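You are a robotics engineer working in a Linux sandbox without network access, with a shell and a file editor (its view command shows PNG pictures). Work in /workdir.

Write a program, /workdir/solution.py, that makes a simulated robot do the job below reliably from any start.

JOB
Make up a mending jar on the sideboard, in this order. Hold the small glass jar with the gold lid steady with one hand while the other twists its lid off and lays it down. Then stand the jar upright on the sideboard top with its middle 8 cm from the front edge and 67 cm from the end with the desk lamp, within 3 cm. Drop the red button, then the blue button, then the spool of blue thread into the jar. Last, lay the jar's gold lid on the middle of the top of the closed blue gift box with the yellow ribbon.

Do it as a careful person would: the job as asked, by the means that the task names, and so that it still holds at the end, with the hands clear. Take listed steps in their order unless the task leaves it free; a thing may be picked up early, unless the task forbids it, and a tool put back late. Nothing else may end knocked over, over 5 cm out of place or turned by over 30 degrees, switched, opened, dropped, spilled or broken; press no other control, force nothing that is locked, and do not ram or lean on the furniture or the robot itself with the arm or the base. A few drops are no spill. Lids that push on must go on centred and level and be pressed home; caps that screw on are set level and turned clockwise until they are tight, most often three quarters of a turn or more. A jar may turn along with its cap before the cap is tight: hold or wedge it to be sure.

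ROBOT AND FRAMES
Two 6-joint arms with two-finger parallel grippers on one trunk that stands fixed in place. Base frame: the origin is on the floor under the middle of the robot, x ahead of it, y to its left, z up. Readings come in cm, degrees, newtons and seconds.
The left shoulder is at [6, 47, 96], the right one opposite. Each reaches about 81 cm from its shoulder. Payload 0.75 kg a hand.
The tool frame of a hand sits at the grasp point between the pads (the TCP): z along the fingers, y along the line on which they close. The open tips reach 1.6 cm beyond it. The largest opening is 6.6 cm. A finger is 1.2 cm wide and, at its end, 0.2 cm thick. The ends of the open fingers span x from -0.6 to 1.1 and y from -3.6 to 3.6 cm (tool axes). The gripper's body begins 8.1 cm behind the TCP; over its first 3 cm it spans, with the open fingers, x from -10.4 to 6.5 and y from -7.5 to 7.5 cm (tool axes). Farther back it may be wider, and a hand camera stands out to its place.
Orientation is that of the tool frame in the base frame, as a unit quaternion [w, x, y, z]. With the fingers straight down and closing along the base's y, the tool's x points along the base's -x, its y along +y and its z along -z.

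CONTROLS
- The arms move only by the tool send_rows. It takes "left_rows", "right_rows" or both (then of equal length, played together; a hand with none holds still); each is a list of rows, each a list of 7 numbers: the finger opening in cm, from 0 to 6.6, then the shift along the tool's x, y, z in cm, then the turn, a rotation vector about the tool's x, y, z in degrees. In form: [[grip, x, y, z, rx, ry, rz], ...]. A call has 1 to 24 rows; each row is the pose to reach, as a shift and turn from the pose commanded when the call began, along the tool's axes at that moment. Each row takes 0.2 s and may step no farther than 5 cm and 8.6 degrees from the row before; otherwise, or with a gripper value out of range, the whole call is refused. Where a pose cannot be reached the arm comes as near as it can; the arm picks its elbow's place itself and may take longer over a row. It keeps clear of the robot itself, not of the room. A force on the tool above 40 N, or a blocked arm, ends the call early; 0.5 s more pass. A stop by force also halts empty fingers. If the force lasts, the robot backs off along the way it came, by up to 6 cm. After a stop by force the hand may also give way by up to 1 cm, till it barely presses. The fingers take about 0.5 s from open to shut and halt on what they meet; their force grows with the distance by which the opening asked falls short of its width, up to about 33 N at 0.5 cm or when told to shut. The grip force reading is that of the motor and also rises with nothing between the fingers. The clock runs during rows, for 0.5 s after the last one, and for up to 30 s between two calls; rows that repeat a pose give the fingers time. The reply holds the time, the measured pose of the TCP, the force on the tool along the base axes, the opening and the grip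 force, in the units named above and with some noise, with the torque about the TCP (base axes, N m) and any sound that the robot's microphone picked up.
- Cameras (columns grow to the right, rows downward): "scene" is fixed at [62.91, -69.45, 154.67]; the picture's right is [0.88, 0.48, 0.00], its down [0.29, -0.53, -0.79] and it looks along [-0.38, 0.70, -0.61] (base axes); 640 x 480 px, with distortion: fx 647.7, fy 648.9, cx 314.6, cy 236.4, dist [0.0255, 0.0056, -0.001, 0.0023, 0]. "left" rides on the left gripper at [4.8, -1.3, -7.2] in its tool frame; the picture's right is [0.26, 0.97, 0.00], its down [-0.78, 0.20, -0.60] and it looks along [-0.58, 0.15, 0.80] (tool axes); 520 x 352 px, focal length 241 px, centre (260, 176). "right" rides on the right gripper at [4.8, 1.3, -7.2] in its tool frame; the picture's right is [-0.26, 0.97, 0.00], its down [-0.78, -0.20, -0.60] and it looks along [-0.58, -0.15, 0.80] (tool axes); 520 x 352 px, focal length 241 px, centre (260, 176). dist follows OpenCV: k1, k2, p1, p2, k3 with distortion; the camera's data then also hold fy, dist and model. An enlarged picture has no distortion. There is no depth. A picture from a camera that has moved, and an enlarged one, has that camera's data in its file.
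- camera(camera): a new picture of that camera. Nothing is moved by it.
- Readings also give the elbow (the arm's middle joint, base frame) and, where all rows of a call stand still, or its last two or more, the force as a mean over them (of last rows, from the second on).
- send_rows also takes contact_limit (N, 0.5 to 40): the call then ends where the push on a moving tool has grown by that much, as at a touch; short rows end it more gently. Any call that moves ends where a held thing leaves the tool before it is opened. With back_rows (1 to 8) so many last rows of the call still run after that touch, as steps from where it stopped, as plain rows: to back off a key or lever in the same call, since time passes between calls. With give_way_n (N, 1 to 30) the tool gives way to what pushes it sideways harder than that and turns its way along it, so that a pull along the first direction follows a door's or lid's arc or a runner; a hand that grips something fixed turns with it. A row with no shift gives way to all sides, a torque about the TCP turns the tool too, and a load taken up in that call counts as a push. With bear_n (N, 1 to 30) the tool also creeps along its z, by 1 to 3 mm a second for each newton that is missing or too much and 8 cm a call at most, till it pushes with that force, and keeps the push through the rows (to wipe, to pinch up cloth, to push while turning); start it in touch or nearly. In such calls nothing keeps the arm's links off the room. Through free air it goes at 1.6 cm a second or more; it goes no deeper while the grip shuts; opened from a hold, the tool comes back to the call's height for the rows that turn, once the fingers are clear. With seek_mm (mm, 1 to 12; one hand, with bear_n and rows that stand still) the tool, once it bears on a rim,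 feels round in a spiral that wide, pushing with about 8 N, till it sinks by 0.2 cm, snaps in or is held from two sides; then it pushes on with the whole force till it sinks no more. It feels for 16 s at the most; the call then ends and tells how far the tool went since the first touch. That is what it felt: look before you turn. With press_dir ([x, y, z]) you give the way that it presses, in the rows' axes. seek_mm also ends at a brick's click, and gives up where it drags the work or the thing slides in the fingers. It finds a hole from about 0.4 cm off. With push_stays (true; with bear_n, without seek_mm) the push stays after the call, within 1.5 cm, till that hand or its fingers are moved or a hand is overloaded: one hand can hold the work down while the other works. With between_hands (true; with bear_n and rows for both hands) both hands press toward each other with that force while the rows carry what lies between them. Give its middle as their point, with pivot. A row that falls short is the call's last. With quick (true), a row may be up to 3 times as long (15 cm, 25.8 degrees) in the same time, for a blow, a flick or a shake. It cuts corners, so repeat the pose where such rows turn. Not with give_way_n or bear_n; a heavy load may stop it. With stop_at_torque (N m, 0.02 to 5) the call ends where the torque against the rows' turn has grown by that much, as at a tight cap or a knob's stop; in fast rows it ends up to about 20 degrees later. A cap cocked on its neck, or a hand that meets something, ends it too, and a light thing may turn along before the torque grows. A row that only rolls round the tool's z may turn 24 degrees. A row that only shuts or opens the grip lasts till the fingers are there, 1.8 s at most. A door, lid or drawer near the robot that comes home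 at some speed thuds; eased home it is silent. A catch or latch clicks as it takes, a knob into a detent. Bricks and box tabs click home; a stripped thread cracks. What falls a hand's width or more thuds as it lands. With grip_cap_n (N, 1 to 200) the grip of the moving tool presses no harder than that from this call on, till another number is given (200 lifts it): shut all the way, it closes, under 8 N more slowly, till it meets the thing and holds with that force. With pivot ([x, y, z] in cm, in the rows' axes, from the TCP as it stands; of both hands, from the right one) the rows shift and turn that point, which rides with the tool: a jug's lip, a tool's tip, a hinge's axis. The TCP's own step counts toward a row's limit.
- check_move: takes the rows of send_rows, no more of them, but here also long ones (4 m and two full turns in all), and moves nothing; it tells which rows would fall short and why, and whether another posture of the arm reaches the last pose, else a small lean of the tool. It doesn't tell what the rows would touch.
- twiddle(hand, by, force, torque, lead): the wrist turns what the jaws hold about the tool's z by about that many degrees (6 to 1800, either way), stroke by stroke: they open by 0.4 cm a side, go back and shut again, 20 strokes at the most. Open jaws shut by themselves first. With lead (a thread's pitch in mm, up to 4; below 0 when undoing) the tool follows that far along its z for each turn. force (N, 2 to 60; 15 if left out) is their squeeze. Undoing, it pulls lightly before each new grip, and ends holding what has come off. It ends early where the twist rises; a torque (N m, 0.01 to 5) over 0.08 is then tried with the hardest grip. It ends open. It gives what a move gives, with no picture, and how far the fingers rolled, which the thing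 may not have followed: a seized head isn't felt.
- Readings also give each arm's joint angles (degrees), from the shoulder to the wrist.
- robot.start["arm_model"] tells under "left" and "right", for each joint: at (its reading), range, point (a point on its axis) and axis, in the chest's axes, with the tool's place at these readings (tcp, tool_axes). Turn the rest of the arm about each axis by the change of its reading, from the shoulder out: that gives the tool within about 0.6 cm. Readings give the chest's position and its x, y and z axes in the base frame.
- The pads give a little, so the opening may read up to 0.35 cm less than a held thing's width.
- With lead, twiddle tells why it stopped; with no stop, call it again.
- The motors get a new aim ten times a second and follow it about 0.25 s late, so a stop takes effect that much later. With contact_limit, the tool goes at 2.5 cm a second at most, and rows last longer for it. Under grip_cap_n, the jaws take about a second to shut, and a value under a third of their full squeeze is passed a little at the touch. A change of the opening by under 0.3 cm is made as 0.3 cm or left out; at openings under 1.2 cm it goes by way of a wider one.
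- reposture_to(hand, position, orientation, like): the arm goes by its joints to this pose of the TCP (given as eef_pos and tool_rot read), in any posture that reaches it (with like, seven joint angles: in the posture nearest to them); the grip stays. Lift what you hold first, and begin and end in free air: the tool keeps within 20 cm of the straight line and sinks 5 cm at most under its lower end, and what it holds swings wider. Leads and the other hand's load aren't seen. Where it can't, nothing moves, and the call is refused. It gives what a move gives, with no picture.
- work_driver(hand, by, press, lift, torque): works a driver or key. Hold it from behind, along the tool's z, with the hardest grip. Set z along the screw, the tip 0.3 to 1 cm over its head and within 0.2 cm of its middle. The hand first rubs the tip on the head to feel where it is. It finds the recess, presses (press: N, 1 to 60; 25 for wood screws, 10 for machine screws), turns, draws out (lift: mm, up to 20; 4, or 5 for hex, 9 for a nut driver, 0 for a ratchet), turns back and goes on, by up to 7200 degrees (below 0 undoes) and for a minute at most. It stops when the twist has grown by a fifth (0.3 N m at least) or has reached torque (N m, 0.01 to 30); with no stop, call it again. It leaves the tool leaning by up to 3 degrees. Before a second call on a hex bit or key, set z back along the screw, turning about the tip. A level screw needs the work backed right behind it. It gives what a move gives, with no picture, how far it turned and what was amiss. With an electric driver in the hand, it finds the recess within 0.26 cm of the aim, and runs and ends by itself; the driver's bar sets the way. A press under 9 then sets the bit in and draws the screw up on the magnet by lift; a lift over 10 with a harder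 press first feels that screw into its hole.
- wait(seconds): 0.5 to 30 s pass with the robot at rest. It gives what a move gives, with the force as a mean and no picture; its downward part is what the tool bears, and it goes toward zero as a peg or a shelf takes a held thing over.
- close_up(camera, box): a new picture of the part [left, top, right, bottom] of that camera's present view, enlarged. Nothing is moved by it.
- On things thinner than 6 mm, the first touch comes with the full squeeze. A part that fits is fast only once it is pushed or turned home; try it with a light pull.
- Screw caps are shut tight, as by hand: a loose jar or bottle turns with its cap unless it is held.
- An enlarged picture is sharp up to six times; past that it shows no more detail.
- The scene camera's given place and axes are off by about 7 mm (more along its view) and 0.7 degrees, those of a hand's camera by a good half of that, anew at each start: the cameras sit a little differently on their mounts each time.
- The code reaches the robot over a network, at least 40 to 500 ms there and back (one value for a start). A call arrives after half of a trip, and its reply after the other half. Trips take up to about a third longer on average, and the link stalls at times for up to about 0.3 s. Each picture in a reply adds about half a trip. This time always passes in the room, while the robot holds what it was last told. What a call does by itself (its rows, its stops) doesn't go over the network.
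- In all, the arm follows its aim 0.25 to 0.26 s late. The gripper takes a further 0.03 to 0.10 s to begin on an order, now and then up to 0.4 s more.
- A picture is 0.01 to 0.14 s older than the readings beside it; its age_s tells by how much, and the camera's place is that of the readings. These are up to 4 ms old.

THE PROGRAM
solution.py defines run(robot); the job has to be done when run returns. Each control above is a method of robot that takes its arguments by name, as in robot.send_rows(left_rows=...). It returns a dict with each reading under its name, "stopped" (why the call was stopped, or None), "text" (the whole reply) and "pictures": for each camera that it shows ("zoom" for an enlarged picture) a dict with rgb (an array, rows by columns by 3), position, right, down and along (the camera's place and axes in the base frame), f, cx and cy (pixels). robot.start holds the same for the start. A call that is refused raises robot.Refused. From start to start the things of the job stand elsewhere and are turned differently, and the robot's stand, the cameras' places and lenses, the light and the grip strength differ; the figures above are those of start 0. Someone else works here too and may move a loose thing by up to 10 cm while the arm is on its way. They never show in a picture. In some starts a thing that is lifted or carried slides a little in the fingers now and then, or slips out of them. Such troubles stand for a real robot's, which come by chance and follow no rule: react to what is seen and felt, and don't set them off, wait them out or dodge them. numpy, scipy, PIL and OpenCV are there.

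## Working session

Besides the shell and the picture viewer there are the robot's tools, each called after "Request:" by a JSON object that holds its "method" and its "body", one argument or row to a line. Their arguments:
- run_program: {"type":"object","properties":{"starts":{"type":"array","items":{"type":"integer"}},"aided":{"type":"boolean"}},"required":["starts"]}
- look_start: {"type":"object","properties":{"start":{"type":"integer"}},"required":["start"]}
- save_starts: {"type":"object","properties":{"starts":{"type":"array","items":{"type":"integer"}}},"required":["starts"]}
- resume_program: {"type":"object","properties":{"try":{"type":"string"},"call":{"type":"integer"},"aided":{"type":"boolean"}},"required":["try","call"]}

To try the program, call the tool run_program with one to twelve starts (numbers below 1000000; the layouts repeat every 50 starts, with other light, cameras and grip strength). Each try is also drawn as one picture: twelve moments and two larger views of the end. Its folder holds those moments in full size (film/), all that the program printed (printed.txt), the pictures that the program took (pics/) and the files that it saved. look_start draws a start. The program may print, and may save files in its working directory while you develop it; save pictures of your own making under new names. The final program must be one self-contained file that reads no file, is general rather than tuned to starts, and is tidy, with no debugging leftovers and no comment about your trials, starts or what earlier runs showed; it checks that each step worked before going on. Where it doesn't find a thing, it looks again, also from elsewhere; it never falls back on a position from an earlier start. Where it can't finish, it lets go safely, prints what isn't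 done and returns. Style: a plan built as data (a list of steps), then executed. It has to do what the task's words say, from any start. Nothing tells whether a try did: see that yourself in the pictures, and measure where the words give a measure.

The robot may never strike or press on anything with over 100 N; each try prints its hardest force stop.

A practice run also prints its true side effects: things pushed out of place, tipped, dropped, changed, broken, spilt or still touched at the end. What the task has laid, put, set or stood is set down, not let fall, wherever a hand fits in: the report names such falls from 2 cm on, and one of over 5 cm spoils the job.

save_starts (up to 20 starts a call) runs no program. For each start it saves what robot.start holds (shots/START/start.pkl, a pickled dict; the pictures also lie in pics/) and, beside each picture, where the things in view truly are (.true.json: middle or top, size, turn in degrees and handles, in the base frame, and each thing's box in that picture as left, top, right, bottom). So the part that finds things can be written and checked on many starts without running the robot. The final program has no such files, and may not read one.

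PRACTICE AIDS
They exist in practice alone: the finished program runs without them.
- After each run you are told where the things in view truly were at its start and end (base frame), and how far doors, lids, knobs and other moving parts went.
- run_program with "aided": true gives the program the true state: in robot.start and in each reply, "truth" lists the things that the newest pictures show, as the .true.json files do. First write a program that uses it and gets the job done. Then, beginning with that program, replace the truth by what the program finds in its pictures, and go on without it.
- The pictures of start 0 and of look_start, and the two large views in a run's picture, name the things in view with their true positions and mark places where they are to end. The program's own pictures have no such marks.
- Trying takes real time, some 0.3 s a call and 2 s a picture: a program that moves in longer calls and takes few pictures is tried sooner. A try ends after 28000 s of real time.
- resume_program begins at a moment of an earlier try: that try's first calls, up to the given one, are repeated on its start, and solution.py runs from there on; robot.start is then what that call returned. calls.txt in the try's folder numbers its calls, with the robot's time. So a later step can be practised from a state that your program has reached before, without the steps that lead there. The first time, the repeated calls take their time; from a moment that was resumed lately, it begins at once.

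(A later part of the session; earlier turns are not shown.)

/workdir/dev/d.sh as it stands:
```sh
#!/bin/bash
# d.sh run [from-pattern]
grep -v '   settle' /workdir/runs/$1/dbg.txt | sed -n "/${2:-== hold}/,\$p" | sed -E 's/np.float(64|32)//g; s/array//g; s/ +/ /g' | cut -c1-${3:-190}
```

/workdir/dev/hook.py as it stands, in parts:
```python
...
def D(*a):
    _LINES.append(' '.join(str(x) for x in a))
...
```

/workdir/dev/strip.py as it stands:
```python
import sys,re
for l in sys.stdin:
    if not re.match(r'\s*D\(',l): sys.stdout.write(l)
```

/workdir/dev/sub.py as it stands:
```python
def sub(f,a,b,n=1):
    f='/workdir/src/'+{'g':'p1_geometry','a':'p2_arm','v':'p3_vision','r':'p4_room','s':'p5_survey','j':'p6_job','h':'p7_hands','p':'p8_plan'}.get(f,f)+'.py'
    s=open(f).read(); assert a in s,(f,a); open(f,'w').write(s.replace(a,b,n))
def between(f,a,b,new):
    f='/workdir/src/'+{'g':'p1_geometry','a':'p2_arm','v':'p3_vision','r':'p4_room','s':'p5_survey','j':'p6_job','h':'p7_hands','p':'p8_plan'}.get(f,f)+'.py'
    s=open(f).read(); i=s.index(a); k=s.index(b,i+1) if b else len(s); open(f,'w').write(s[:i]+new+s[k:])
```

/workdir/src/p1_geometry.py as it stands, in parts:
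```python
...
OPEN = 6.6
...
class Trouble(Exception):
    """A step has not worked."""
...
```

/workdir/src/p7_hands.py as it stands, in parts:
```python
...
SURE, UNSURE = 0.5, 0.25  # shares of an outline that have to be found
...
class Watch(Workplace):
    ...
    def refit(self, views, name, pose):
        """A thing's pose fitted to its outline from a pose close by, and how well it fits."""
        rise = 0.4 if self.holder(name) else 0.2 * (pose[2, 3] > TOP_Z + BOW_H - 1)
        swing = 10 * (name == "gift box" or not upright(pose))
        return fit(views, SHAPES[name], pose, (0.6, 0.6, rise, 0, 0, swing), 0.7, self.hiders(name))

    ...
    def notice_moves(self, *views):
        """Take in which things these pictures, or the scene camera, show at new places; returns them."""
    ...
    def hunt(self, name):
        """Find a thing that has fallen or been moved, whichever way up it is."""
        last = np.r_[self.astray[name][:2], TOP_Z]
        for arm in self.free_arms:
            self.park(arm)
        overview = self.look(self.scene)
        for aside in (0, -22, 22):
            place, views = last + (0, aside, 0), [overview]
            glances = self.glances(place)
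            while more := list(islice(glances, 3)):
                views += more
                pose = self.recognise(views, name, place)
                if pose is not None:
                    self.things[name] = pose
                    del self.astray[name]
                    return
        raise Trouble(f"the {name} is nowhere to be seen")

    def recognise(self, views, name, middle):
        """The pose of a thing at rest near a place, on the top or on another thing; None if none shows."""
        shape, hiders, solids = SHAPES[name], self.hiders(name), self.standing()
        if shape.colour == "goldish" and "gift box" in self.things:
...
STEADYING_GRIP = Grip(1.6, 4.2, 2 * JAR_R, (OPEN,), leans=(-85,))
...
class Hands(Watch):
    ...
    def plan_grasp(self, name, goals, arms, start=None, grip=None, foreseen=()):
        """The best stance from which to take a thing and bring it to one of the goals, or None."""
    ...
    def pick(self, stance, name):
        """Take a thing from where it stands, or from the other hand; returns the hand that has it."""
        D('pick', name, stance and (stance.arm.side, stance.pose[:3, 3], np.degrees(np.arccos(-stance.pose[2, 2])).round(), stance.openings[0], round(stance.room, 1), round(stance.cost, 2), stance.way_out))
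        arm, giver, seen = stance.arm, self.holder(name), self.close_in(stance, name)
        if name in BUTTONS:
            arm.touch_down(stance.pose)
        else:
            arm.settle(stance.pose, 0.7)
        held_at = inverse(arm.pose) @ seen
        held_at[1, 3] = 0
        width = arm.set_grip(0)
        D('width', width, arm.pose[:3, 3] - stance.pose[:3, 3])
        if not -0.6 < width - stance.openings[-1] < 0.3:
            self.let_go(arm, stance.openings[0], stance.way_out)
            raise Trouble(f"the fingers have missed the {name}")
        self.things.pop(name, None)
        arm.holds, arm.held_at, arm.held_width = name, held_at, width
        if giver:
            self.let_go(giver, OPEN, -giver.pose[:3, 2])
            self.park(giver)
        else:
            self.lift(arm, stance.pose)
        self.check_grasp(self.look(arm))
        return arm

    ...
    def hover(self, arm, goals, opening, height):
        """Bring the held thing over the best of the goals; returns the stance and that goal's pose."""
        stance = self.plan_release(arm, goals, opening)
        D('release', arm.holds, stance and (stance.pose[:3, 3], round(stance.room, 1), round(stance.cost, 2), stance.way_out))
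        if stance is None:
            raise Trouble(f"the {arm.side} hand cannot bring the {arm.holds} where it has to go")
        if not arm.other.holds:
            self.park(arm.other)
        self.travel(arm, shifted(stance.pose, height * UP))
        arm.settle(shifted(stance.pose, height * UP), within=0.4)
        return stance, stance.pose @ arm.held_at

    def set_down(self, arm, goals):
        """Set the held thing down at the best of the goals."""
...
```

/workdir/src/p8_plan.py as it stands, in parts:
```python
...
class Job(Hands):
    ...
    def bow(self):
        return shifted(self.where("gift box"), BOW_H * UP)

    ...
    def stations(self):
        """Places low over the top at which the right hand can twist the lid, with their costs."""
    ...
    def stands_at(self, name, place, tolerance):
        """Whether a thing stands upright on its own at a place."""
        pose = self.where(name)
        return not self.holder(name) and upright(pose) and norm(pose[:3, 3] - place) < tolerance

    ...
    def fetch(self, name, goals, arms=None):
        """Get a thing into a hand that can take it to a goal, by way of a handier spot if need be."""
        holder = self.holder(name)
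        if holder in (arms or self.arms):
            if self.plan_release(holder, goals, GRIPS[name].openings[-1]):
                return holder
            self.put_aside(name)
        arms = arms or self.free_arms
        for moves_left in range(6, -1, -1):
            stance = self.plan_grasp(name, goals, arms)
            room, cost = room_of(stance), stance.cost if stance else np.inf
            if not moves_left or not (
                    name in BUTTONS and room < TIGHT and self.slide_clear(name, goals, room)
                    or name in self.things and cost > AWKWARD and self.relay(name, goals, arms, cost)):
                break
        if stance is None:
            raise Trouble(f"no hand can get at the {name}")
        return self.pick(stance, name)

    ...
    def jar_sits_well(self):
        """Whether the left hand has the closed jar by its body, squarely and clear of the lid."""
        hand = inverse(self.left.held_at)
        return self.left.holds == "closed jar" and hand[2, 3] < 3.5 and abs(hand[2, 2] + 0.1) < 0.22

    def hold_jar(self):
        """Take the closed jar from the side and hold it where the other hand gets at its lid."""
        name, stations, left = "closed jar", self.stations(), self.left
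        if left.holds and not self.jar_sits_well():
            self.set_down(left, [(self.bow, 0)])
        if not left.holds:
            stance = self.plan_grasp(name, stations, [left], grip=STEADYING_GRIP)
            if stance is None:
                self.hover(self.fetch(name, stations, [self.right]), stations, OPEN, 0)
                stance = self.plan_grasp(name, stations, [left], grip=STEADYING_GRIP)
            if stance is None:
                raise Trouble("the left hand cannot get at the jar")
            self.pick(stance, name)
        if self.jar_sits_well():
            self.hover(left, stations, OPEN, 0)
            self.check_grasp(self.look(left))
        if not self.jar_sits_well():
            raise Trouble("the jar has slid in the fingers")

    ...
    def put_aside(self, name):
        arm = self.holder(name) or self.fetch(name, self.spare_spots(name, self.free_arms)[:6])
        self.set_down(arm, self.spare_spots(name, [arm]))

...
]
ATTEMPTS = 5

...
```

```bash
cd /workdir; cat > /tmp/e.py <<'E'
import sys; sys.path.insert(0,'dev')
from sub import *
between('p','''        name, stations, left = "closed jar"''','''        if self.jar_sits_well():
            self.hover''','''        name, stations, left = "closed jar", self.stations(), self.left

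        def steadying():
            return None if left.holds else self.plan_grasp(name, stations, [left], grip=STEADYING_GRIP)

        if not self.jar_sits_well():
            if self.right.holds:
                self.put_aside(name)
            if not (steadying() or self.stands_at(name, self.bow[:3, 3], 2.5)):
                self.set_down(self.fetch(name, [(self.bow, 0)], [left]), [(self.bow, 0)])
            if not steadying():
                self.hover(self.fetch(name, stations, [self.right]), stations, OPEN, 0)
            self.pick(steadying(), name)
''')
sub('h','''        D('pick', name, stance and''','''        if stance is None:
            raise Trouble(f"no hand can get at the {name}")
        D('pick', name, stance and''')
sub('p','''        if stance is None:
            raise Trouble(f"no hand can get at the {name}")
        return self.pick''','''        return self.pick''')
sub('h','''                    del self.astray[name]
                    return
''','''                    del self.astray[name]
                    self.notice_moves(*views[1:])
                    box, support = self.refit(views, "gift box", self.things["gift box"])
                    if support > SURE:  # a fall may have jolted it
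                        self.things["gift box"] = box
                    return
''')
sub('p','ATTEMPTS = 5','ATTEMPTS = 7')
E
python3 /tmp/e.py; dev/d.sh 030_start114 '== drop the red' 175 | grep -vE 'guess|travel|in jar' | sed -n 1,62p
```

```text
== drop the red button into the jar 130
touch plan ('left', ([-0.2 , -0.75, -0.63]), (0.6180039142329745), (0.6153455713259517)) -inf
spot red button [55.39 8.77 80. ] [0.04 0.22 0. ] 0.89 [([55.0, 8.8], 80.0, 0), ([31.7, -14.2], 80.0, 0)]
spot red button [55.43 8.72 80. ] [ 0.04 -0.04 0. ] 0.46 [([55.0, 8.8], 80.0, 0), ([31.7, -14.2], 80.0, 0)]
 touch 0.35 [ 0. -0.11 -0. ]
dragged [-0.47 12.03 -0.08] [-0.08 12.53 0. ] 0.3333643695594075 [ 0.51 -0.61 -0.61]
spot red button [55.27 9.68 80. ] [ 0.32 -11.07 0. ] 0.59 [([54.9, 9.2], 80.0, 0), ([31.7, -14.2], 80.0, 0)]
touch plan ('left', ([-0.25, -0.7 , -0.67]), (1.099238230342092), (0.8721733936647531)) -inf
spot red button [55.4 9.43 80. ] [ 0.13 -0.25 0. ] 0.64 [([54.9, 9.2], 80.0, 0), ([31.7, -14.2], 80.0, 0)]
spot red button [55.43 9.43 80. ] [0.03 0.01 0. ] 0.45 [([54.9, 9.2], 80.0, 0), ([31.7, -14.2], 80.0, 0)]
 touch 0.35 [-0.05 0.01 -0.18]
 touch 0.75 [ 0.17 -0.2 -0.19]
dragged [ 1.4 11.42 0.07] [ 2.02 12.38 0. ] 1.099238230342092 [-0.43 0.6 -0.67]
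spot red button [55.26 9.91 80. ] [ -1.57 -10.94 0. ] 0.61 [([54.7, 9.4], 80.0, 0), ([31.7, -14.2], 80.0, 0)]
touch plan ('left', ([-0.27, -0.73, -0.63]), (1.1845037169729804), (0.8613766092699864)) -inf
lift [-0. -4.5 2. ] [1.27 0.52 0. 0. ]
TROUBLE the left hand finds no free way 173
== drop the red button into the jar 173
touch plan ('left', ([-0.27, -0.73, -0.63]), (1.1845037169729804), (0.8613766092699864)) -inf
spot red button [55.15 9.25 80. ] [-0.11 -0.66 0. ] 0.46 [([54.7, 9.4], 80.0, 0), ([31.7, -14.2], 80.0, 0)]
spot red button [55.12 9.24 80. ] [-0.02 -0.01 0. ] 0.26 [([54.7, 9.4], 80.0, 0), ([31.7, -14.2], 80.0, 0)]
 touch 0.35 [-0.02 -0.14 -0.16]
 touch 0.75 [ 0.05 -0.19 -0.19]
dragged [-0.53 10.31 0.1 ] [ 0.02 11.17 0. ] 0.6270646494640486 [ 0.53 -0.57 -0.63]
spot red button [55. 9.84 80. ] [ 0.41 -9.72 0. ] 0.73 [([54.6, 9.7], 80.0, 0), ([31.7, -14.2], 80.0, 0)]
touch plan ('left', ([-0.27, -0.72, -0.65]), (1.1194656482259662), (0.8632089825064893)) -inf
spot red button [55.13 9.72 80. ] [ 0.13 -0.12 0. ] 0.42 [([54.6, 9.7], 80.0, 0), ([31.7, -14.2], 80.0, 0)]
spot red button [55.4 9.49 80. ] [ 0.27 -0.23 0. ] 0.32 [([54.6, 9.7], 80.0, 0), ([31.7, -14.2], 80.0, 0)]
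 touch 0.35 [ 0.2 -0.06 -0.09]
dragged [ 1.95 11.75 -0.01] [ 2.28 12.21 0. ] 1.1194656482259662 [-0.47 0.6 -0.65]
spot red button [55.21 10.71 80. ] [ -2.14 -10.53 0. ] 0.29 [([54.6, 9.8], 80.0, 0), ([31.7, -14.2], 80.0, 0)]
touch plan ('left', ([-0.28, -0.73, -0.62]), (1.3842416145906329), (0.8626950929670342)) -inf
spot red button [55.11 9.96 80. ] [-0.1 -0.75 0. ] 0.49 [([54.6, 9.8], 80.0, 0), ([31.7, -14.2], 80.0, 0)]
spot red button [55.15 10.1 80. ] [0.04 0.14 0. ] 0.35 [([54.6, 9.8], 80.0, 0), ([31.7, -14.2], 80.0, 0)]
 touch 0.35 [-0.07 -0.02 -0.16]
 touch 0.75 [ 0.11 -0.16 -0.22]
dragged [1.7 6.51 0.08] [2.03 7.34 0. ] 1.2130782673459954 [-0.53 0.6 -0.6 ]
spot red button [55.17 10.45 80. ] [-1.68 -6.16 0. ] 0.43 [([54.6, 9.8], 80.0, 0), ([31.7, -14.2], 80.0, 0)]
touch plan ('left', ([-0.27, -0.74, -0.62]), (1.339228645355672), (0.8604010200779146)) -inf
spot red button [55.14 9.88 80. ] [-0.03 -0.57 0. ] 0.32 [([54.6, 9.8], 80.0, 0), ([31.7, -14.2], 80.0, 0)]
spot red button [55.21 10.03 80. ] [0.07 0.15 0. ] 0.37 [([54.6, 9.8], 80.0, 0), ([31.7, -14.2], 80.0, 0)]
 touch 0.35 [ 0.03 -0.1 -0.18]
 touch 0.75 [ 0.15 -0.15 -0.19]
dragged [-0.36 9.86 0.05] [ 0.1 10.63 0. ] 1.339228645355672 [-0.52 0.59 -0.62]
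spot red button [55.13 11.14 80. ] [ 0.28 -8.75 0. ] 0.38 [([54.6, 10.4], 80.0, 0), ([31.7, -14.2], 80.0, 0)]
touch plan ('left', ([-0.27, -0.7 , -0.66]), (1.4006574643753398), (0.8515505401436787)) -inf
spot red button [55.03 10.42 80. ] [-0.1 -0.72 0. ] 0.6 [([54.6, 10.4], 80.0, 0), ([31.7, -14.2], 80.0, 0)]
spot red button [55.08 10.58 80. ] [0.05 0.16 0. ] 0.47 [([54.6, 10.4], 80.0, 0), ([31.7, -14.2], 80.0, 0)]
 touch 0.35 [ 0.08 -0.01 -0.19]
 touch 0.75 [ 0.02 -0.04 -0.2 ]
dragged [1.68 6.21 0.09] [2.11 6.91 0. ] 1.2531870288088216 [-0.46 0.62 -0.64]
spot red button [55.13 10.36 80. ] [-1.63 -6.43 0. ] 0.3 [([54.6, 10.4], 80.0, 0), ([31.7, -14.2], 80.0, 0)]
touch plan ('left', ([-0.27, -0.75, -0.6 ]), (1.2803692570941507), (0.8631011637755961)) -inf
spot red button [55.11 10.66 80. ] [-0.02 0.3 0. ] 0.49 [([54.6, 10.4], 80.0, 0), ([31.7, -14.2], 80.0, 0)]
spot red button [55.16 10.86 80. ] [0.05 0.2 0. ] 0.39 [([54.6, 10.4], 80.0, 0), ([31.7, -14.2], 80.0, 0)]
 touch 0.35 [ 0.04 -0.07 -0.02]
dragged [-0.1 10.28 -0.02] [ 0.15 10.72 0. ] 1.2803692570941507 [-0.53 0.6 -0.6 ]
spot red button [55.06 21.15 80. ] [0. 0. 0.] 0.0 [([54.5, 10.7], 80.0, 0), ([31.7, -14.2], 80.0, 0)]
TROUBLE the red button is not where it was 283
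== drop the red button into the jar 283
spot jar [36.96 -1.5 80. ] [-0.05 0.02 0. ] 1.0 [([36.9, -1.3], 80.0, 0)]
spot jar [37.1 -1.63 80. ] [ 0.14 -0.14 0. ] 1.0 [([36.9, -1.3], 80.0, 0)]
```

```bash
cd /workdir; ls; ls src dev; wc -l src/*.py; cat dev/build.sh; cat dev/x_a.py; cat dev/x_slip.py; ls runs | tail -30
```

```text
__pycache__
dev
pics
runs
shots
solution.py
src
start0
dev:
_res.py
build.sh
cal.py
camerr.py
cols.py
d.sh
e1.py
e2.py
e3.py
e5.py
e6.py
e7.py
e8.py
e9.py
fitmodel.py
grasps.py
hook.py
lib0.py
m1.png
m2.png
m3.png
mc.py
mont.py
mv.py
off.py
plot.py
pnp.py
r.py
replay.py
restore.py
resume.sh
search.py
search2.py
strip.py
sub.py
t1.py
t10.py
t11.py
t12.py
t13.py
t14.py
t15.py
t16.py
t17.py
t18.py
t19.py
t2.py
t3.py
t4.py
t5.py
t6.py
t7.py
t8.py
t9.py
truth.py
v2.py
wire.py
x1.py
x_a.py
x_slip.py
x_stop.py

src:
p1_geometry.py
p2_arm.py
p3_vision.py
p4_room.py
p5_survey.py
p6_job.py
p7_hands.py
p8_plan.py
  161 src/p1_geometry.py
  243 src/p2_arm.py
  313 src/p3_vision.py
  101 src/p4_room.py
  124 src/p5_survey.py
  189 src/p6_job.py
  447 src/p7_hands.py
  341 src/p8_plan.py
 1919 total
#!/bin/bash
# build.sh [final | extra files]  -> solution.py
cd /workdir
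if [ "$1" = final ]; then cat src/p*.py | python3 dev/strip.py > solution.py; else cat src/p*.py "$@" dev/hook.py > solution.py; fi
python3 -m py_compile solution.py && wc -l solution.py

SLIP_SEED, SLIP_NAMES, P_LIFT, P_CARRY, SLIP_ROWS = 2, ("closed jar",), 0.0, 1.0, (2, 9)
PLAN = [PLAN[0], PLAN[2]]
ATTEMPTS = 3

# dev: loosen the fingers once for each name in SLIP_NAMES, somewhere on a carry
_plain_send = Arm.send
_slip = {}
def _send(self, aims):
    if not _slip:
        _slip.update(rng=np.random.default_rng(SLIP_SEED + int(abs(self.robot.start['left_eef_pos'][0] * 1000 + self.robot.start['right_eef_pos'][1] * 100))), todo=list(SLIP_NAMES))
    rng = _slip['rng']
    way = gap(self.forward(self.aim), self.forward(aims[-1]))[0]
    rising = self.forward(aims[-1])[2, 3] - self.forward(self.aim)[2, 3] > 1.5 and way < 5
    if self.holds in _slip['todo'] and not (self.other.holds == self.holds) and (rising and rng.random() < P_LIFT or way > 5 and len(aims) > 4 and rng.random() < P_CARRY):
        _slip['todo'].remove(self.holds)
        k = int(rng.integers(*globals().get('SLIP_ROWS', (1, len(aims))))) if not rising else len(aims) - 1
        aims = aims[:k + 3]; aims = aims + [aims[-1]] * (k + 6 - len(aims))
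        real, wide = self.robot, min(self.width + 0.55, OPEN)
        class P:
            def __getattr__(s, n): return getattr(real, n)
            def send_rows(s, **kw):
                for rows in kw.values():
                    for row in rows[k:k + 3]: row[0] = wide
                return real.send_rows(**kw)
        D('INJECT', self.holds, self.side, 'lift' if rising else 'carry', self.forward(aims[k])[:3, 3])
        self.robot = P()
        try: _plain_send(self, aims[-24:] if len(aims) <= 24 else aims[:24])
        finally: self.robot = real
        return
    _plain_send(self, aims)
Arm.send = _send
026_start75
026_start79
027_start100
027_start104
027_start110
027_start111
028_start101
028_start105
028_start112
029_start101
030_start102
030_start103
030_start106
030_start107
030_start108
030_start109
030_start113
030_start114
030_start115
030_start116
030_start117
030_start119
031_start150
031_start151
031_start153
031_start155
031_start157
031_start159
031_start162
031_start166
```

```bash
cd /workdir; cat src/p1_geometry.py src/p2_arm.py
```

```text
"""Make up a mending jar on the sideboard.

The robot first surveys the sideboard and, from the same pictures, works out how far its joint
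readings and cameras are off. It then executes PLAN step by step. Every grasp is aimed with the
hand's own camera, and every step is checked before the next one begins.

Lengths are in cm and angles in degrees. A pose is a 4 x 4 matrix in the base frame.
"""
from contextlib import suppress
from dataclasses import dataclass, replace
from functools import cached_property
from itertools import chain, islice, product, takewhile

import cv2
import numpy as np
from scipy.optimize import least_squares
from scipy.spatial.transform import Rotation

# Sizes of the furniture and of the things of the job.
TOP_Z, TOP_DEPTH = 80.0, 42.0
BUTTON_R, BUTTON_H = 1.36, 0.5
SPOOL_R, SPOOL_H = 1.37, 4.3
LID_R, LID_H = 2.57, 1.6
JAR_R, JAR_H, CLOSED_JAR_H = 2.8, 6.4, 6.7
COLLAR_R, COLLAR_Z = 2.55, 4.6  # the gold ring round the jar's neck
GIFT_HALF, GIFT_H, BOW_H = 6.95, 9.9, 12.3
CASH_H = 8.2

# The gripper, in tool axes: where its fingers end, and the middle and half width of their ends.
OPEN = 6.6
TIP_Z, TIP_X, TIP_HALF = 1.55, 0.3, 0.52

UP = np.array([0.0, 0.0, 1.0])


class Trouble(Exception):
    """A step has not worked."""


# ---------------------------------------------------------------- geometry

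def turn(vector):
    """The rotation matrix of a rotation vector."""
    return cv2.Rodrigues(np.radians(np.asarray(vector, float)))[0]


def turn_of(matrix):
    """The rotation vector of a rotation matrix."""
    return Rotation.from_matrix(matrix[:3, :3]).as_rotvec(degrees=True)


def about_y(angle):
    return turn([0, angle, 0])


def about_z(angle):
    return turn([0, 0, angle])


def pose_of(position=(0, 0, 0), axes=np.eye(3)):
    pose = np.eye(4)
    pose[:3, :3], pose[:3, 3] = axes, position
    return pose


def inverse(pose):
    return pose_of(-pose[:3, :3].T @ pose[:3, 3], pose[:3, :3].T)


def carry(pose, points):
    """Points given in a pose's frame, in the outer frame."""
    return np.asarray(points, float) @ pose[:3, :3].T + pose[:3, 3]


def shifted(pose, shift):
    return pose_of(pose[:3, 3] + shift, pose[:3, :3])


def backed(pose, distance):
    """A tool pose drawn back along its fingers."""
    return shifted(pose, -distance * pose[:3, 2])


def gap(one, other):
    """The distance and the angle between two poses."""
    cosine = (np.trace(one[:3, :3].T @ other[:3, :3]) - 1) / 2
    return norm(one[:3, 3] - other[:3, 3]), np.degrees(np.arccos(np.clip(cosine, -1, 1)))


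def pointing(heading, lean, roll=0):
    """Tool axes with the fingers leaning from straight down toward a heading."""
    return about_z(heading) @ about_y(180 - lean) @ about_z(roll)


def norm(vectors):
    return np.linalg.norm(vectors, axis=-1)


def ramp(values, middle, width):
    """A soft step from 0 to 1."""
    return np.clip((values - middle) / width + 0.5, 0, 1)


def ring(radius, z, count=36):
    angles = np.arange(count) * 2 * np.pi / count
    return np.c_[radius * np.cos(angles), radius * np.sin(angles), np.full(count, float(z))]


def disc(radius, low, high, bevel=0.06):
    """The corners of a cylinder with bevelled edges."""
    return np.concatenate([ring(radius - bevel, low), ring(radius, low + bevel),
                           ring(radius, high - bevel), ring(radius - bevel, high)])


def block(low, high, bevel=0.0):
    """The corners of a box with bevelled edges."""
    corners = np.array([[(low, high)[i >> k & 1][k] for k in range(3)] for i in range(8)], float)
    inward = bevel * np.sign(corners.mean(0) - corners)
    return np.concatenate([corners + inward * (1 - axis) for axis in np.eye(3)])


def grid(xs, ys, z):
    x, y = np.meshgrid(xs, ys, indexing="ij")
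    return np.stack([x, y, np.full_like(x, z, dtype=float)], -1)


def nudge(six):
    """The pose of a small shift and turn."""
    return pose_of(six[:3], turn(six[3:]))


def moved(pose, six, frame=None):
    """A pose shifted and turned in place along the base axes, or else within a frame."""
    if frame is not None:
        return frame @ nudge(six) @ inverse(frame) @ pose
    return pose_of(pose[:3, 3] + six[:3], turn(six[3:]) @ pose[:3, :3])


def spun(pose, angle):
    """A pose turned about its own z."""
    return pose @ pose_of(axes=about_z(angle))


def adjust(unknowns, misfits, tolerance):
    """Change arrays in place so that the misfits are least; those far over `tolerance` count little.

    `unknowns` pairs each array with how far its values are likely to be from zero.
    """
    spreads = np.concatenate([np.broadcast_to(spread, len(array)) for array, spread in unknowns])
    values = np.concatenate([array for array, _ in unknowns])
    ends = np.cumsum([len(array) for array, _ in unknowns])[:-1]
    free = spreads > 0

    def weighed(x):
        values[free] = (x - 10) * spreads[free]
        for (array, _), part in zip(unknowns, np.split(values, ends)):
            array[:] = part
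        off = misfits() / tolerance
        return np.r_[tolerance * np.sign(off) * np.sqrt(np.log1p(off**2)), x - 10]

    weighed(least_squares(weighed, values[free] / spreads[free] + 10, ftol=1e-3, max_nfev=15).x)

# ---------------------------------------------------------------- the arms


def finger(opening, side, margin=0.0):
    """The corners of one finger, in tool axes."""
    sections = [(1.53 + margin, -0.14, 0.81, -0.02, 0.29), (-2.5, -1.53, 1.69, 0.36, 1.88),
                (-4.8, -2.4, 2.3, 0.55, 2.75), (-7.6, -2.0, 2.0, 0.55, 2.6)]
    return np.array([(x, side * (opening / 2 + y), z) for z, left, right, inner, outer in sections
                     for x in (left - margin, right + margin) for y in (inner - margin, outer + margin)])


class Arm:
    """One arm: its kinematics, the errors of its readings, and its motions.

    Poses given to and by an arm are true ones, that is, corrected for `offsets`.
    """

    JOINTS = [0, 1, 3, 4, 5, 6]
    STICTION = np.array([0.1, 0.95, 0.35, 0.08, 0.17, 0.08])  # how far each joint trails its aim

    def __init__(self, robot, side, on_slip):
        self.robot, self.side = robot, side
        self.on_slip = on_slip  # is told which thing has left the fingers, and where
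        self.other = None  # the other arm
        model = robot.start["arm_model"][side]
        chest = np.array(robot.start["chest position"])
        points = np.array(model["point"]) + chest
        tool = pose_of(model["tcp"] + chest, np.array(model["tool_axes"]).T)
        self.shoulder, elbow, wrist = points[1], points[3], points[5]
        self.links = norm(np.diff([self.shoulder, elbow, wrist, tool[:3, 3]], axis=0))
        self.sign = np.sign(model["axis"][0][2])
        self.limits = np.array(model["range"])[self.JOINTS].T
        self.limits[0, 4] = 8  # a straight wrist cannot be steered, so it always bends one way
        self.crook = np.degrees(np.arcsin(6.0 / self.links[0]))  # the upper arm is cranked
        self.tool_to_camera = inverse(tool) @ camera_pose(robot.start["pictures"][side])
        self.offsets = np.zeros(6)  # true joint angles less their readings
        self.mount = np.zeros(6)  # shift and turn of the camera from its stated place
        self.errors = [(self.offsets, (1.2, 0.6, 0.6, 3, 3, 3)),
                       (self.mount, (0.35, 0.35, 0.6, 0.35, 0.35, 0.35))]  # and their usual sizes
        self.grip = OPEN
        self.holds, self.held_at = None, np.eye(4)  # the name of a held thing, its pose in tool axes
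        self.held_width = 0.0
        self.read(robot.start)
        self.aim, self.trail = self.joints.copy(), np.zeros(6)

    def forward(self, joints):
        waist, shoulder, elbow, roll, bend, twist = joints
        base = about_z(self.sign * waist)
        forearm = base @ about_y(shoulder + elbow)
        axes = forearm @ about_z(self.sign * roll) @ about_y(bend) @ about_z(self.sign * twist)
        along = np.array([(base @ about_y(shoulder + self.crook))[:, 2], forearm[:, 2], axes[:, 2]])
        return pose_of(self.shoulder + self.links @ along, axes)

    def stretch(self, poses):
        """How far the wrist is from the shoulder at these tool poses."""
        return norm(poses[..., :3, 3] - self.links[2] * poses[..., :3, 2] - self.shoulder)

    def solve(self, pose):
        """The joint angles for a pose, or None if it is too far or too near."""
        upper, fore, hand = self.links
        wrist = pose[:3, 3] - hand * pose[:3, 2] - self.shoulder
        span = norm(wrist)
        if not 12 < span < upper + fore:
            return None
        waist = np.degrees(np.arctan2(wrist[1], wrist[0]))
        slope = np.degrees(np.arccos(wrist[2] / span))
        first = slope - np.degrees(np.arccos((upper**2 + span**2 - fore**2) / (2 * upper * span)))
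        second = slope + np.degrees(np.arccos((fore**2 + span**2 - upper**2) / (2 * fore * span)))
        rest = (about_z(waist) @ about_y(second)).T @ pose[:3, :3]
        bend = np.degrees(np.arccos(np.clip(rest[2, 2], -1, 1)))
        roll = np.degrees(np.arctan2(rest[1, 2], rest[0, 2]))
        twist = np.degrees(np.arctan2(rest[2, 1], -rest[2, 0]))
        return np.array([self.sign * waist, first - self.crook, second - first + self.crook,
                         self.sign * roll, bend, self.sign * twist])

    def posture(self, pose, spare=(4, 3, 4, 8, 8, 8)):
        """The joint angles for a pose, or None unless each is within its limits with that to spare."""
        joints = self.solve(pose)
        if joints is None or np.any((joints < self.limits[0] + spare) | (joints > self.limits[1] - spare)):
            return None
        return joints

    def strain(self, pose, near=None):
        """How awkward a pose is for the arm, and how far for its wrist from the joint angles `near`."""
        stretch = self.stretch(pose)
        joints = self.posture(pose) if stretch < 58.8 else None
        if joints is None:
            return np.inf
        roll, bend, twist = np.abs(joints[3:])
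        swing = 0 if near is None else np.abs(joints - near)[3:].sum()
        return 0.1 * max(stretch - 54, 0) + 0.002 * (roll + twist + swing) + 0.02 * max(30 - bend, 0)

    def covers(self, place):
        """Whether a place on the top is near enough to work at."""
        return norm(place - self.shoulder) < 72

    def drawn_in(self, pose, stretch=56.0):
        """A pose brought toward the shoulder, at its height, till it is in easy reach."""
        while self.stretch(pose) > stretch:
            pose = shifted(pose, 0.01 * (self.shoulder - pose[:3, 3]) * [1, 1, 0])
        return pose

    def heading_to(self, point):
        return np.degrees(np.arctan2(*(point - self.shoulder)[1::-1]))

    def read(self, reply):
        side = self.side
        axes = Rotation.from_quat(reply[side + "_tool_rot"], scalar_first=True).as_matrix()
        coarse = np.array(reply[side + "_joint angles"])[self.JOINTS]
        fine = self.solve(pose_of(reply[side + "_eef_pos"], axes))
        self.joints = fine if fine is not None and np.abs(fine - coarse).max() < 0.6 else coarse
        self.width = reply[side + "_width"]

    @property
    def true_joints(self):
        return self.joints + self.offsets

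    @property
    def pose(self):
        return self.forward(self.true_joints)

    @property
    def camera(self):
        """The pose of the hand's camera, in tool axes."""
        return self.tool_to_camera @ nudge(self.mount)

    def follow(self, path):
        """Go through these true joint angles, one a row, leading each joint by what it trails."""
        at = self.true_joints
        sag = self.aim - at - self.trail * self.STICTION
        aims, last = [], self.aim
        for joints in path:
            self.trail = np.clip(self.trail + (joints - at) / 0.05, -1, 1)
            aim, at = joints + sag + self.trail * self.STICTION, joints
            distance, angle = gap(self.forward(last), self.forward(aim))
            elbow_pace = max(0.1 * (last[2] - 28), 1.5)  # haste in a stretched arm reads as a force
            parts = int(max(distance / 4.5, angle / 8.0, abs(aim - last)[2] / elbow_pace)) + 1
            aims += [last + (aim - last) * k / parts for k in range(1, parts + 1)]
            last = aim
        for first in range(0, len(aims), 24):
            self.send(aims[first:first + 24])

    def send(self, aims):
        """Send a row for each of these aims of the joints; a stop on the way is a Trouble."""
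        origin = inverse(self.forward(self.aim))
        steps = [origin @ self.forward(aim) for aim in aims]
        rows = [[float(v) for v in (self.grip, *step[:3, 3], *turn_of(step))] for step in steps]
        reply = self.robot.send_rows(**{self.side + "_rows": rows})
        self.read(reply)
        self.other.read(reply)
        self.aim = aims[-1]
        short = "out of reach" in reply["text"] or gap(self.forward(self.aim), self.forward(self.joints))[0] > 5
        if short or "commanded pose is now" in reply["text"]:
            self.aim, self.trail = self.joints.copy(), np.zeros(6)
        self.check_load()
        self.other.check_load()
        if short or reply["stopped"]:
            raise Trouble(f"the {self.side} hand was stopped on its way")

    def check_load(self):
        """Tell from the fingers' opening whether the held thing has slid or slipped out."""
        if not self.holds or abs(self.width - self.held_width) < 0.35:
            return
        name = self.holds
        self.read(self.robot.wait(seconds=1.0))
        if self.width > self.held_width / 2:
            self.held_width = self.width
            raise Trouble(f"the {name} has slid in the fingers")
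        self.holds = None
        self.on_slip(name, (self.pose @ self.held_at)[:3, 3])
        raise Trouble(f"the {name} has slipped out of the fingers")

    def line(self, start, target, step):
        """The joint angles along a straight way from joint angles `start` to a pose, or None."""
        origin = self.forward(start)
        distance, angle = gap(origin, target)
        swing = turn_of(inverse(origin) @ target)
        count = int(max(distance / step, angle / (2.5 * step))) + 1
        path = [start]
        for share in np.arange(1, count + 1) / count:
            position = origin[:3, 3] + share * (target - origin)[:3, 3]
            joints = self.posture(pose_of(position, origin[:3, :3] @ turn(share * swing)), 1)
            if joints is None or np.abs(joints - path[-1]).max() > 30:
                return None
            path.append(joints)
        return path[1:]

    def arc(self, start, end, step=3.0):
        """The joint angles along an even turn of all joints, eased in and out."""
        samples = [self.forward(start + share * (end - start)) for share in np.linspace(0, 1, 9)]
        distance, angle = np.sum([gap(*pair) for pair in zip(samples, samples[1:])], axis=0)
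        count = int(1.35 * max(distance / step, angle / (2.2 * step))) + 2
        shares = np.arange(1, count + 1) / count
        shares = 0.4 * shares + 0.6 * (1 - np.cos(np.pi * shares)) / 2
        return [start + share * (end - start) for share in shares]

    def move(self, target, step=1.5):
        """Go straight to a pose, `step` cm a row."""
        path = self.line(self.true_joints, target, step)
        if path is None:
            raise Trouble(f"the {self.side} hand cannot reach where it has to go")
        self.follow(path)

    def settle(self, target, step=1.5, within=0.12):
        """Go straight to a pose and take out what friction and sag leave."""
        for attempt in range(6):
            distance, angle = gap(self.pose, target)
            if distance < within and angle < 1:
                break
            keep_axes = attempt > 0 and angle < 1
            self.move(pose_of(target[:3, 3], self.pose[:3, :3]) if keep_axes else target, step)
            D('   settle', attempt, self.pose[:3, 3] - target[:3, 3], gap(self.pose, target)[1].round(1))

    def touch_down(self, target):
        """Lower the hand onto a pose, on till it feels what lies under it, and ease the push."""
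        self.settle(shifted(target, 0.5 * UP), 0.7)
        for depth in (0.35, 0.75, 1.15):
            below = shifted(target, -depth * UP)
            self.move(below, 0.3)
            D('   touch', depth, self.pose[:3, 3] - target[:3, 3])
            if self.pose[2, 3] > below[2, 3] + 0.25:
                self.send([self.aim + 0.7 * (self.true_joints - self.solve(below))])
                return

    def roll(self, angle, rise):
        """Turn the hand about its fingers, drawing it back by `rise` meanwhile."""
        start, shares = self.pose, np.linspace(0, 1, int(abs(angle) / 7) + 2)[1:]
        path = [self.posture(spun(backed(start, share * rise), share * angle), 1) for share in shares]
        self.follow(list(takewhile(lambda joints: joints is not None, path)))

        """Open or shut the fingers where the hand is; returns the opening that they reach."""
        self.grip = float(np.clip(opening, 0, OPEN))
        self.send([self.aim] * 2)
        return self.width

    def rest(self):
        reply = self.robot.wait(seconds=0.5)
        self.read(reply)
        self.other.read(reply)
        self.check_load()
```

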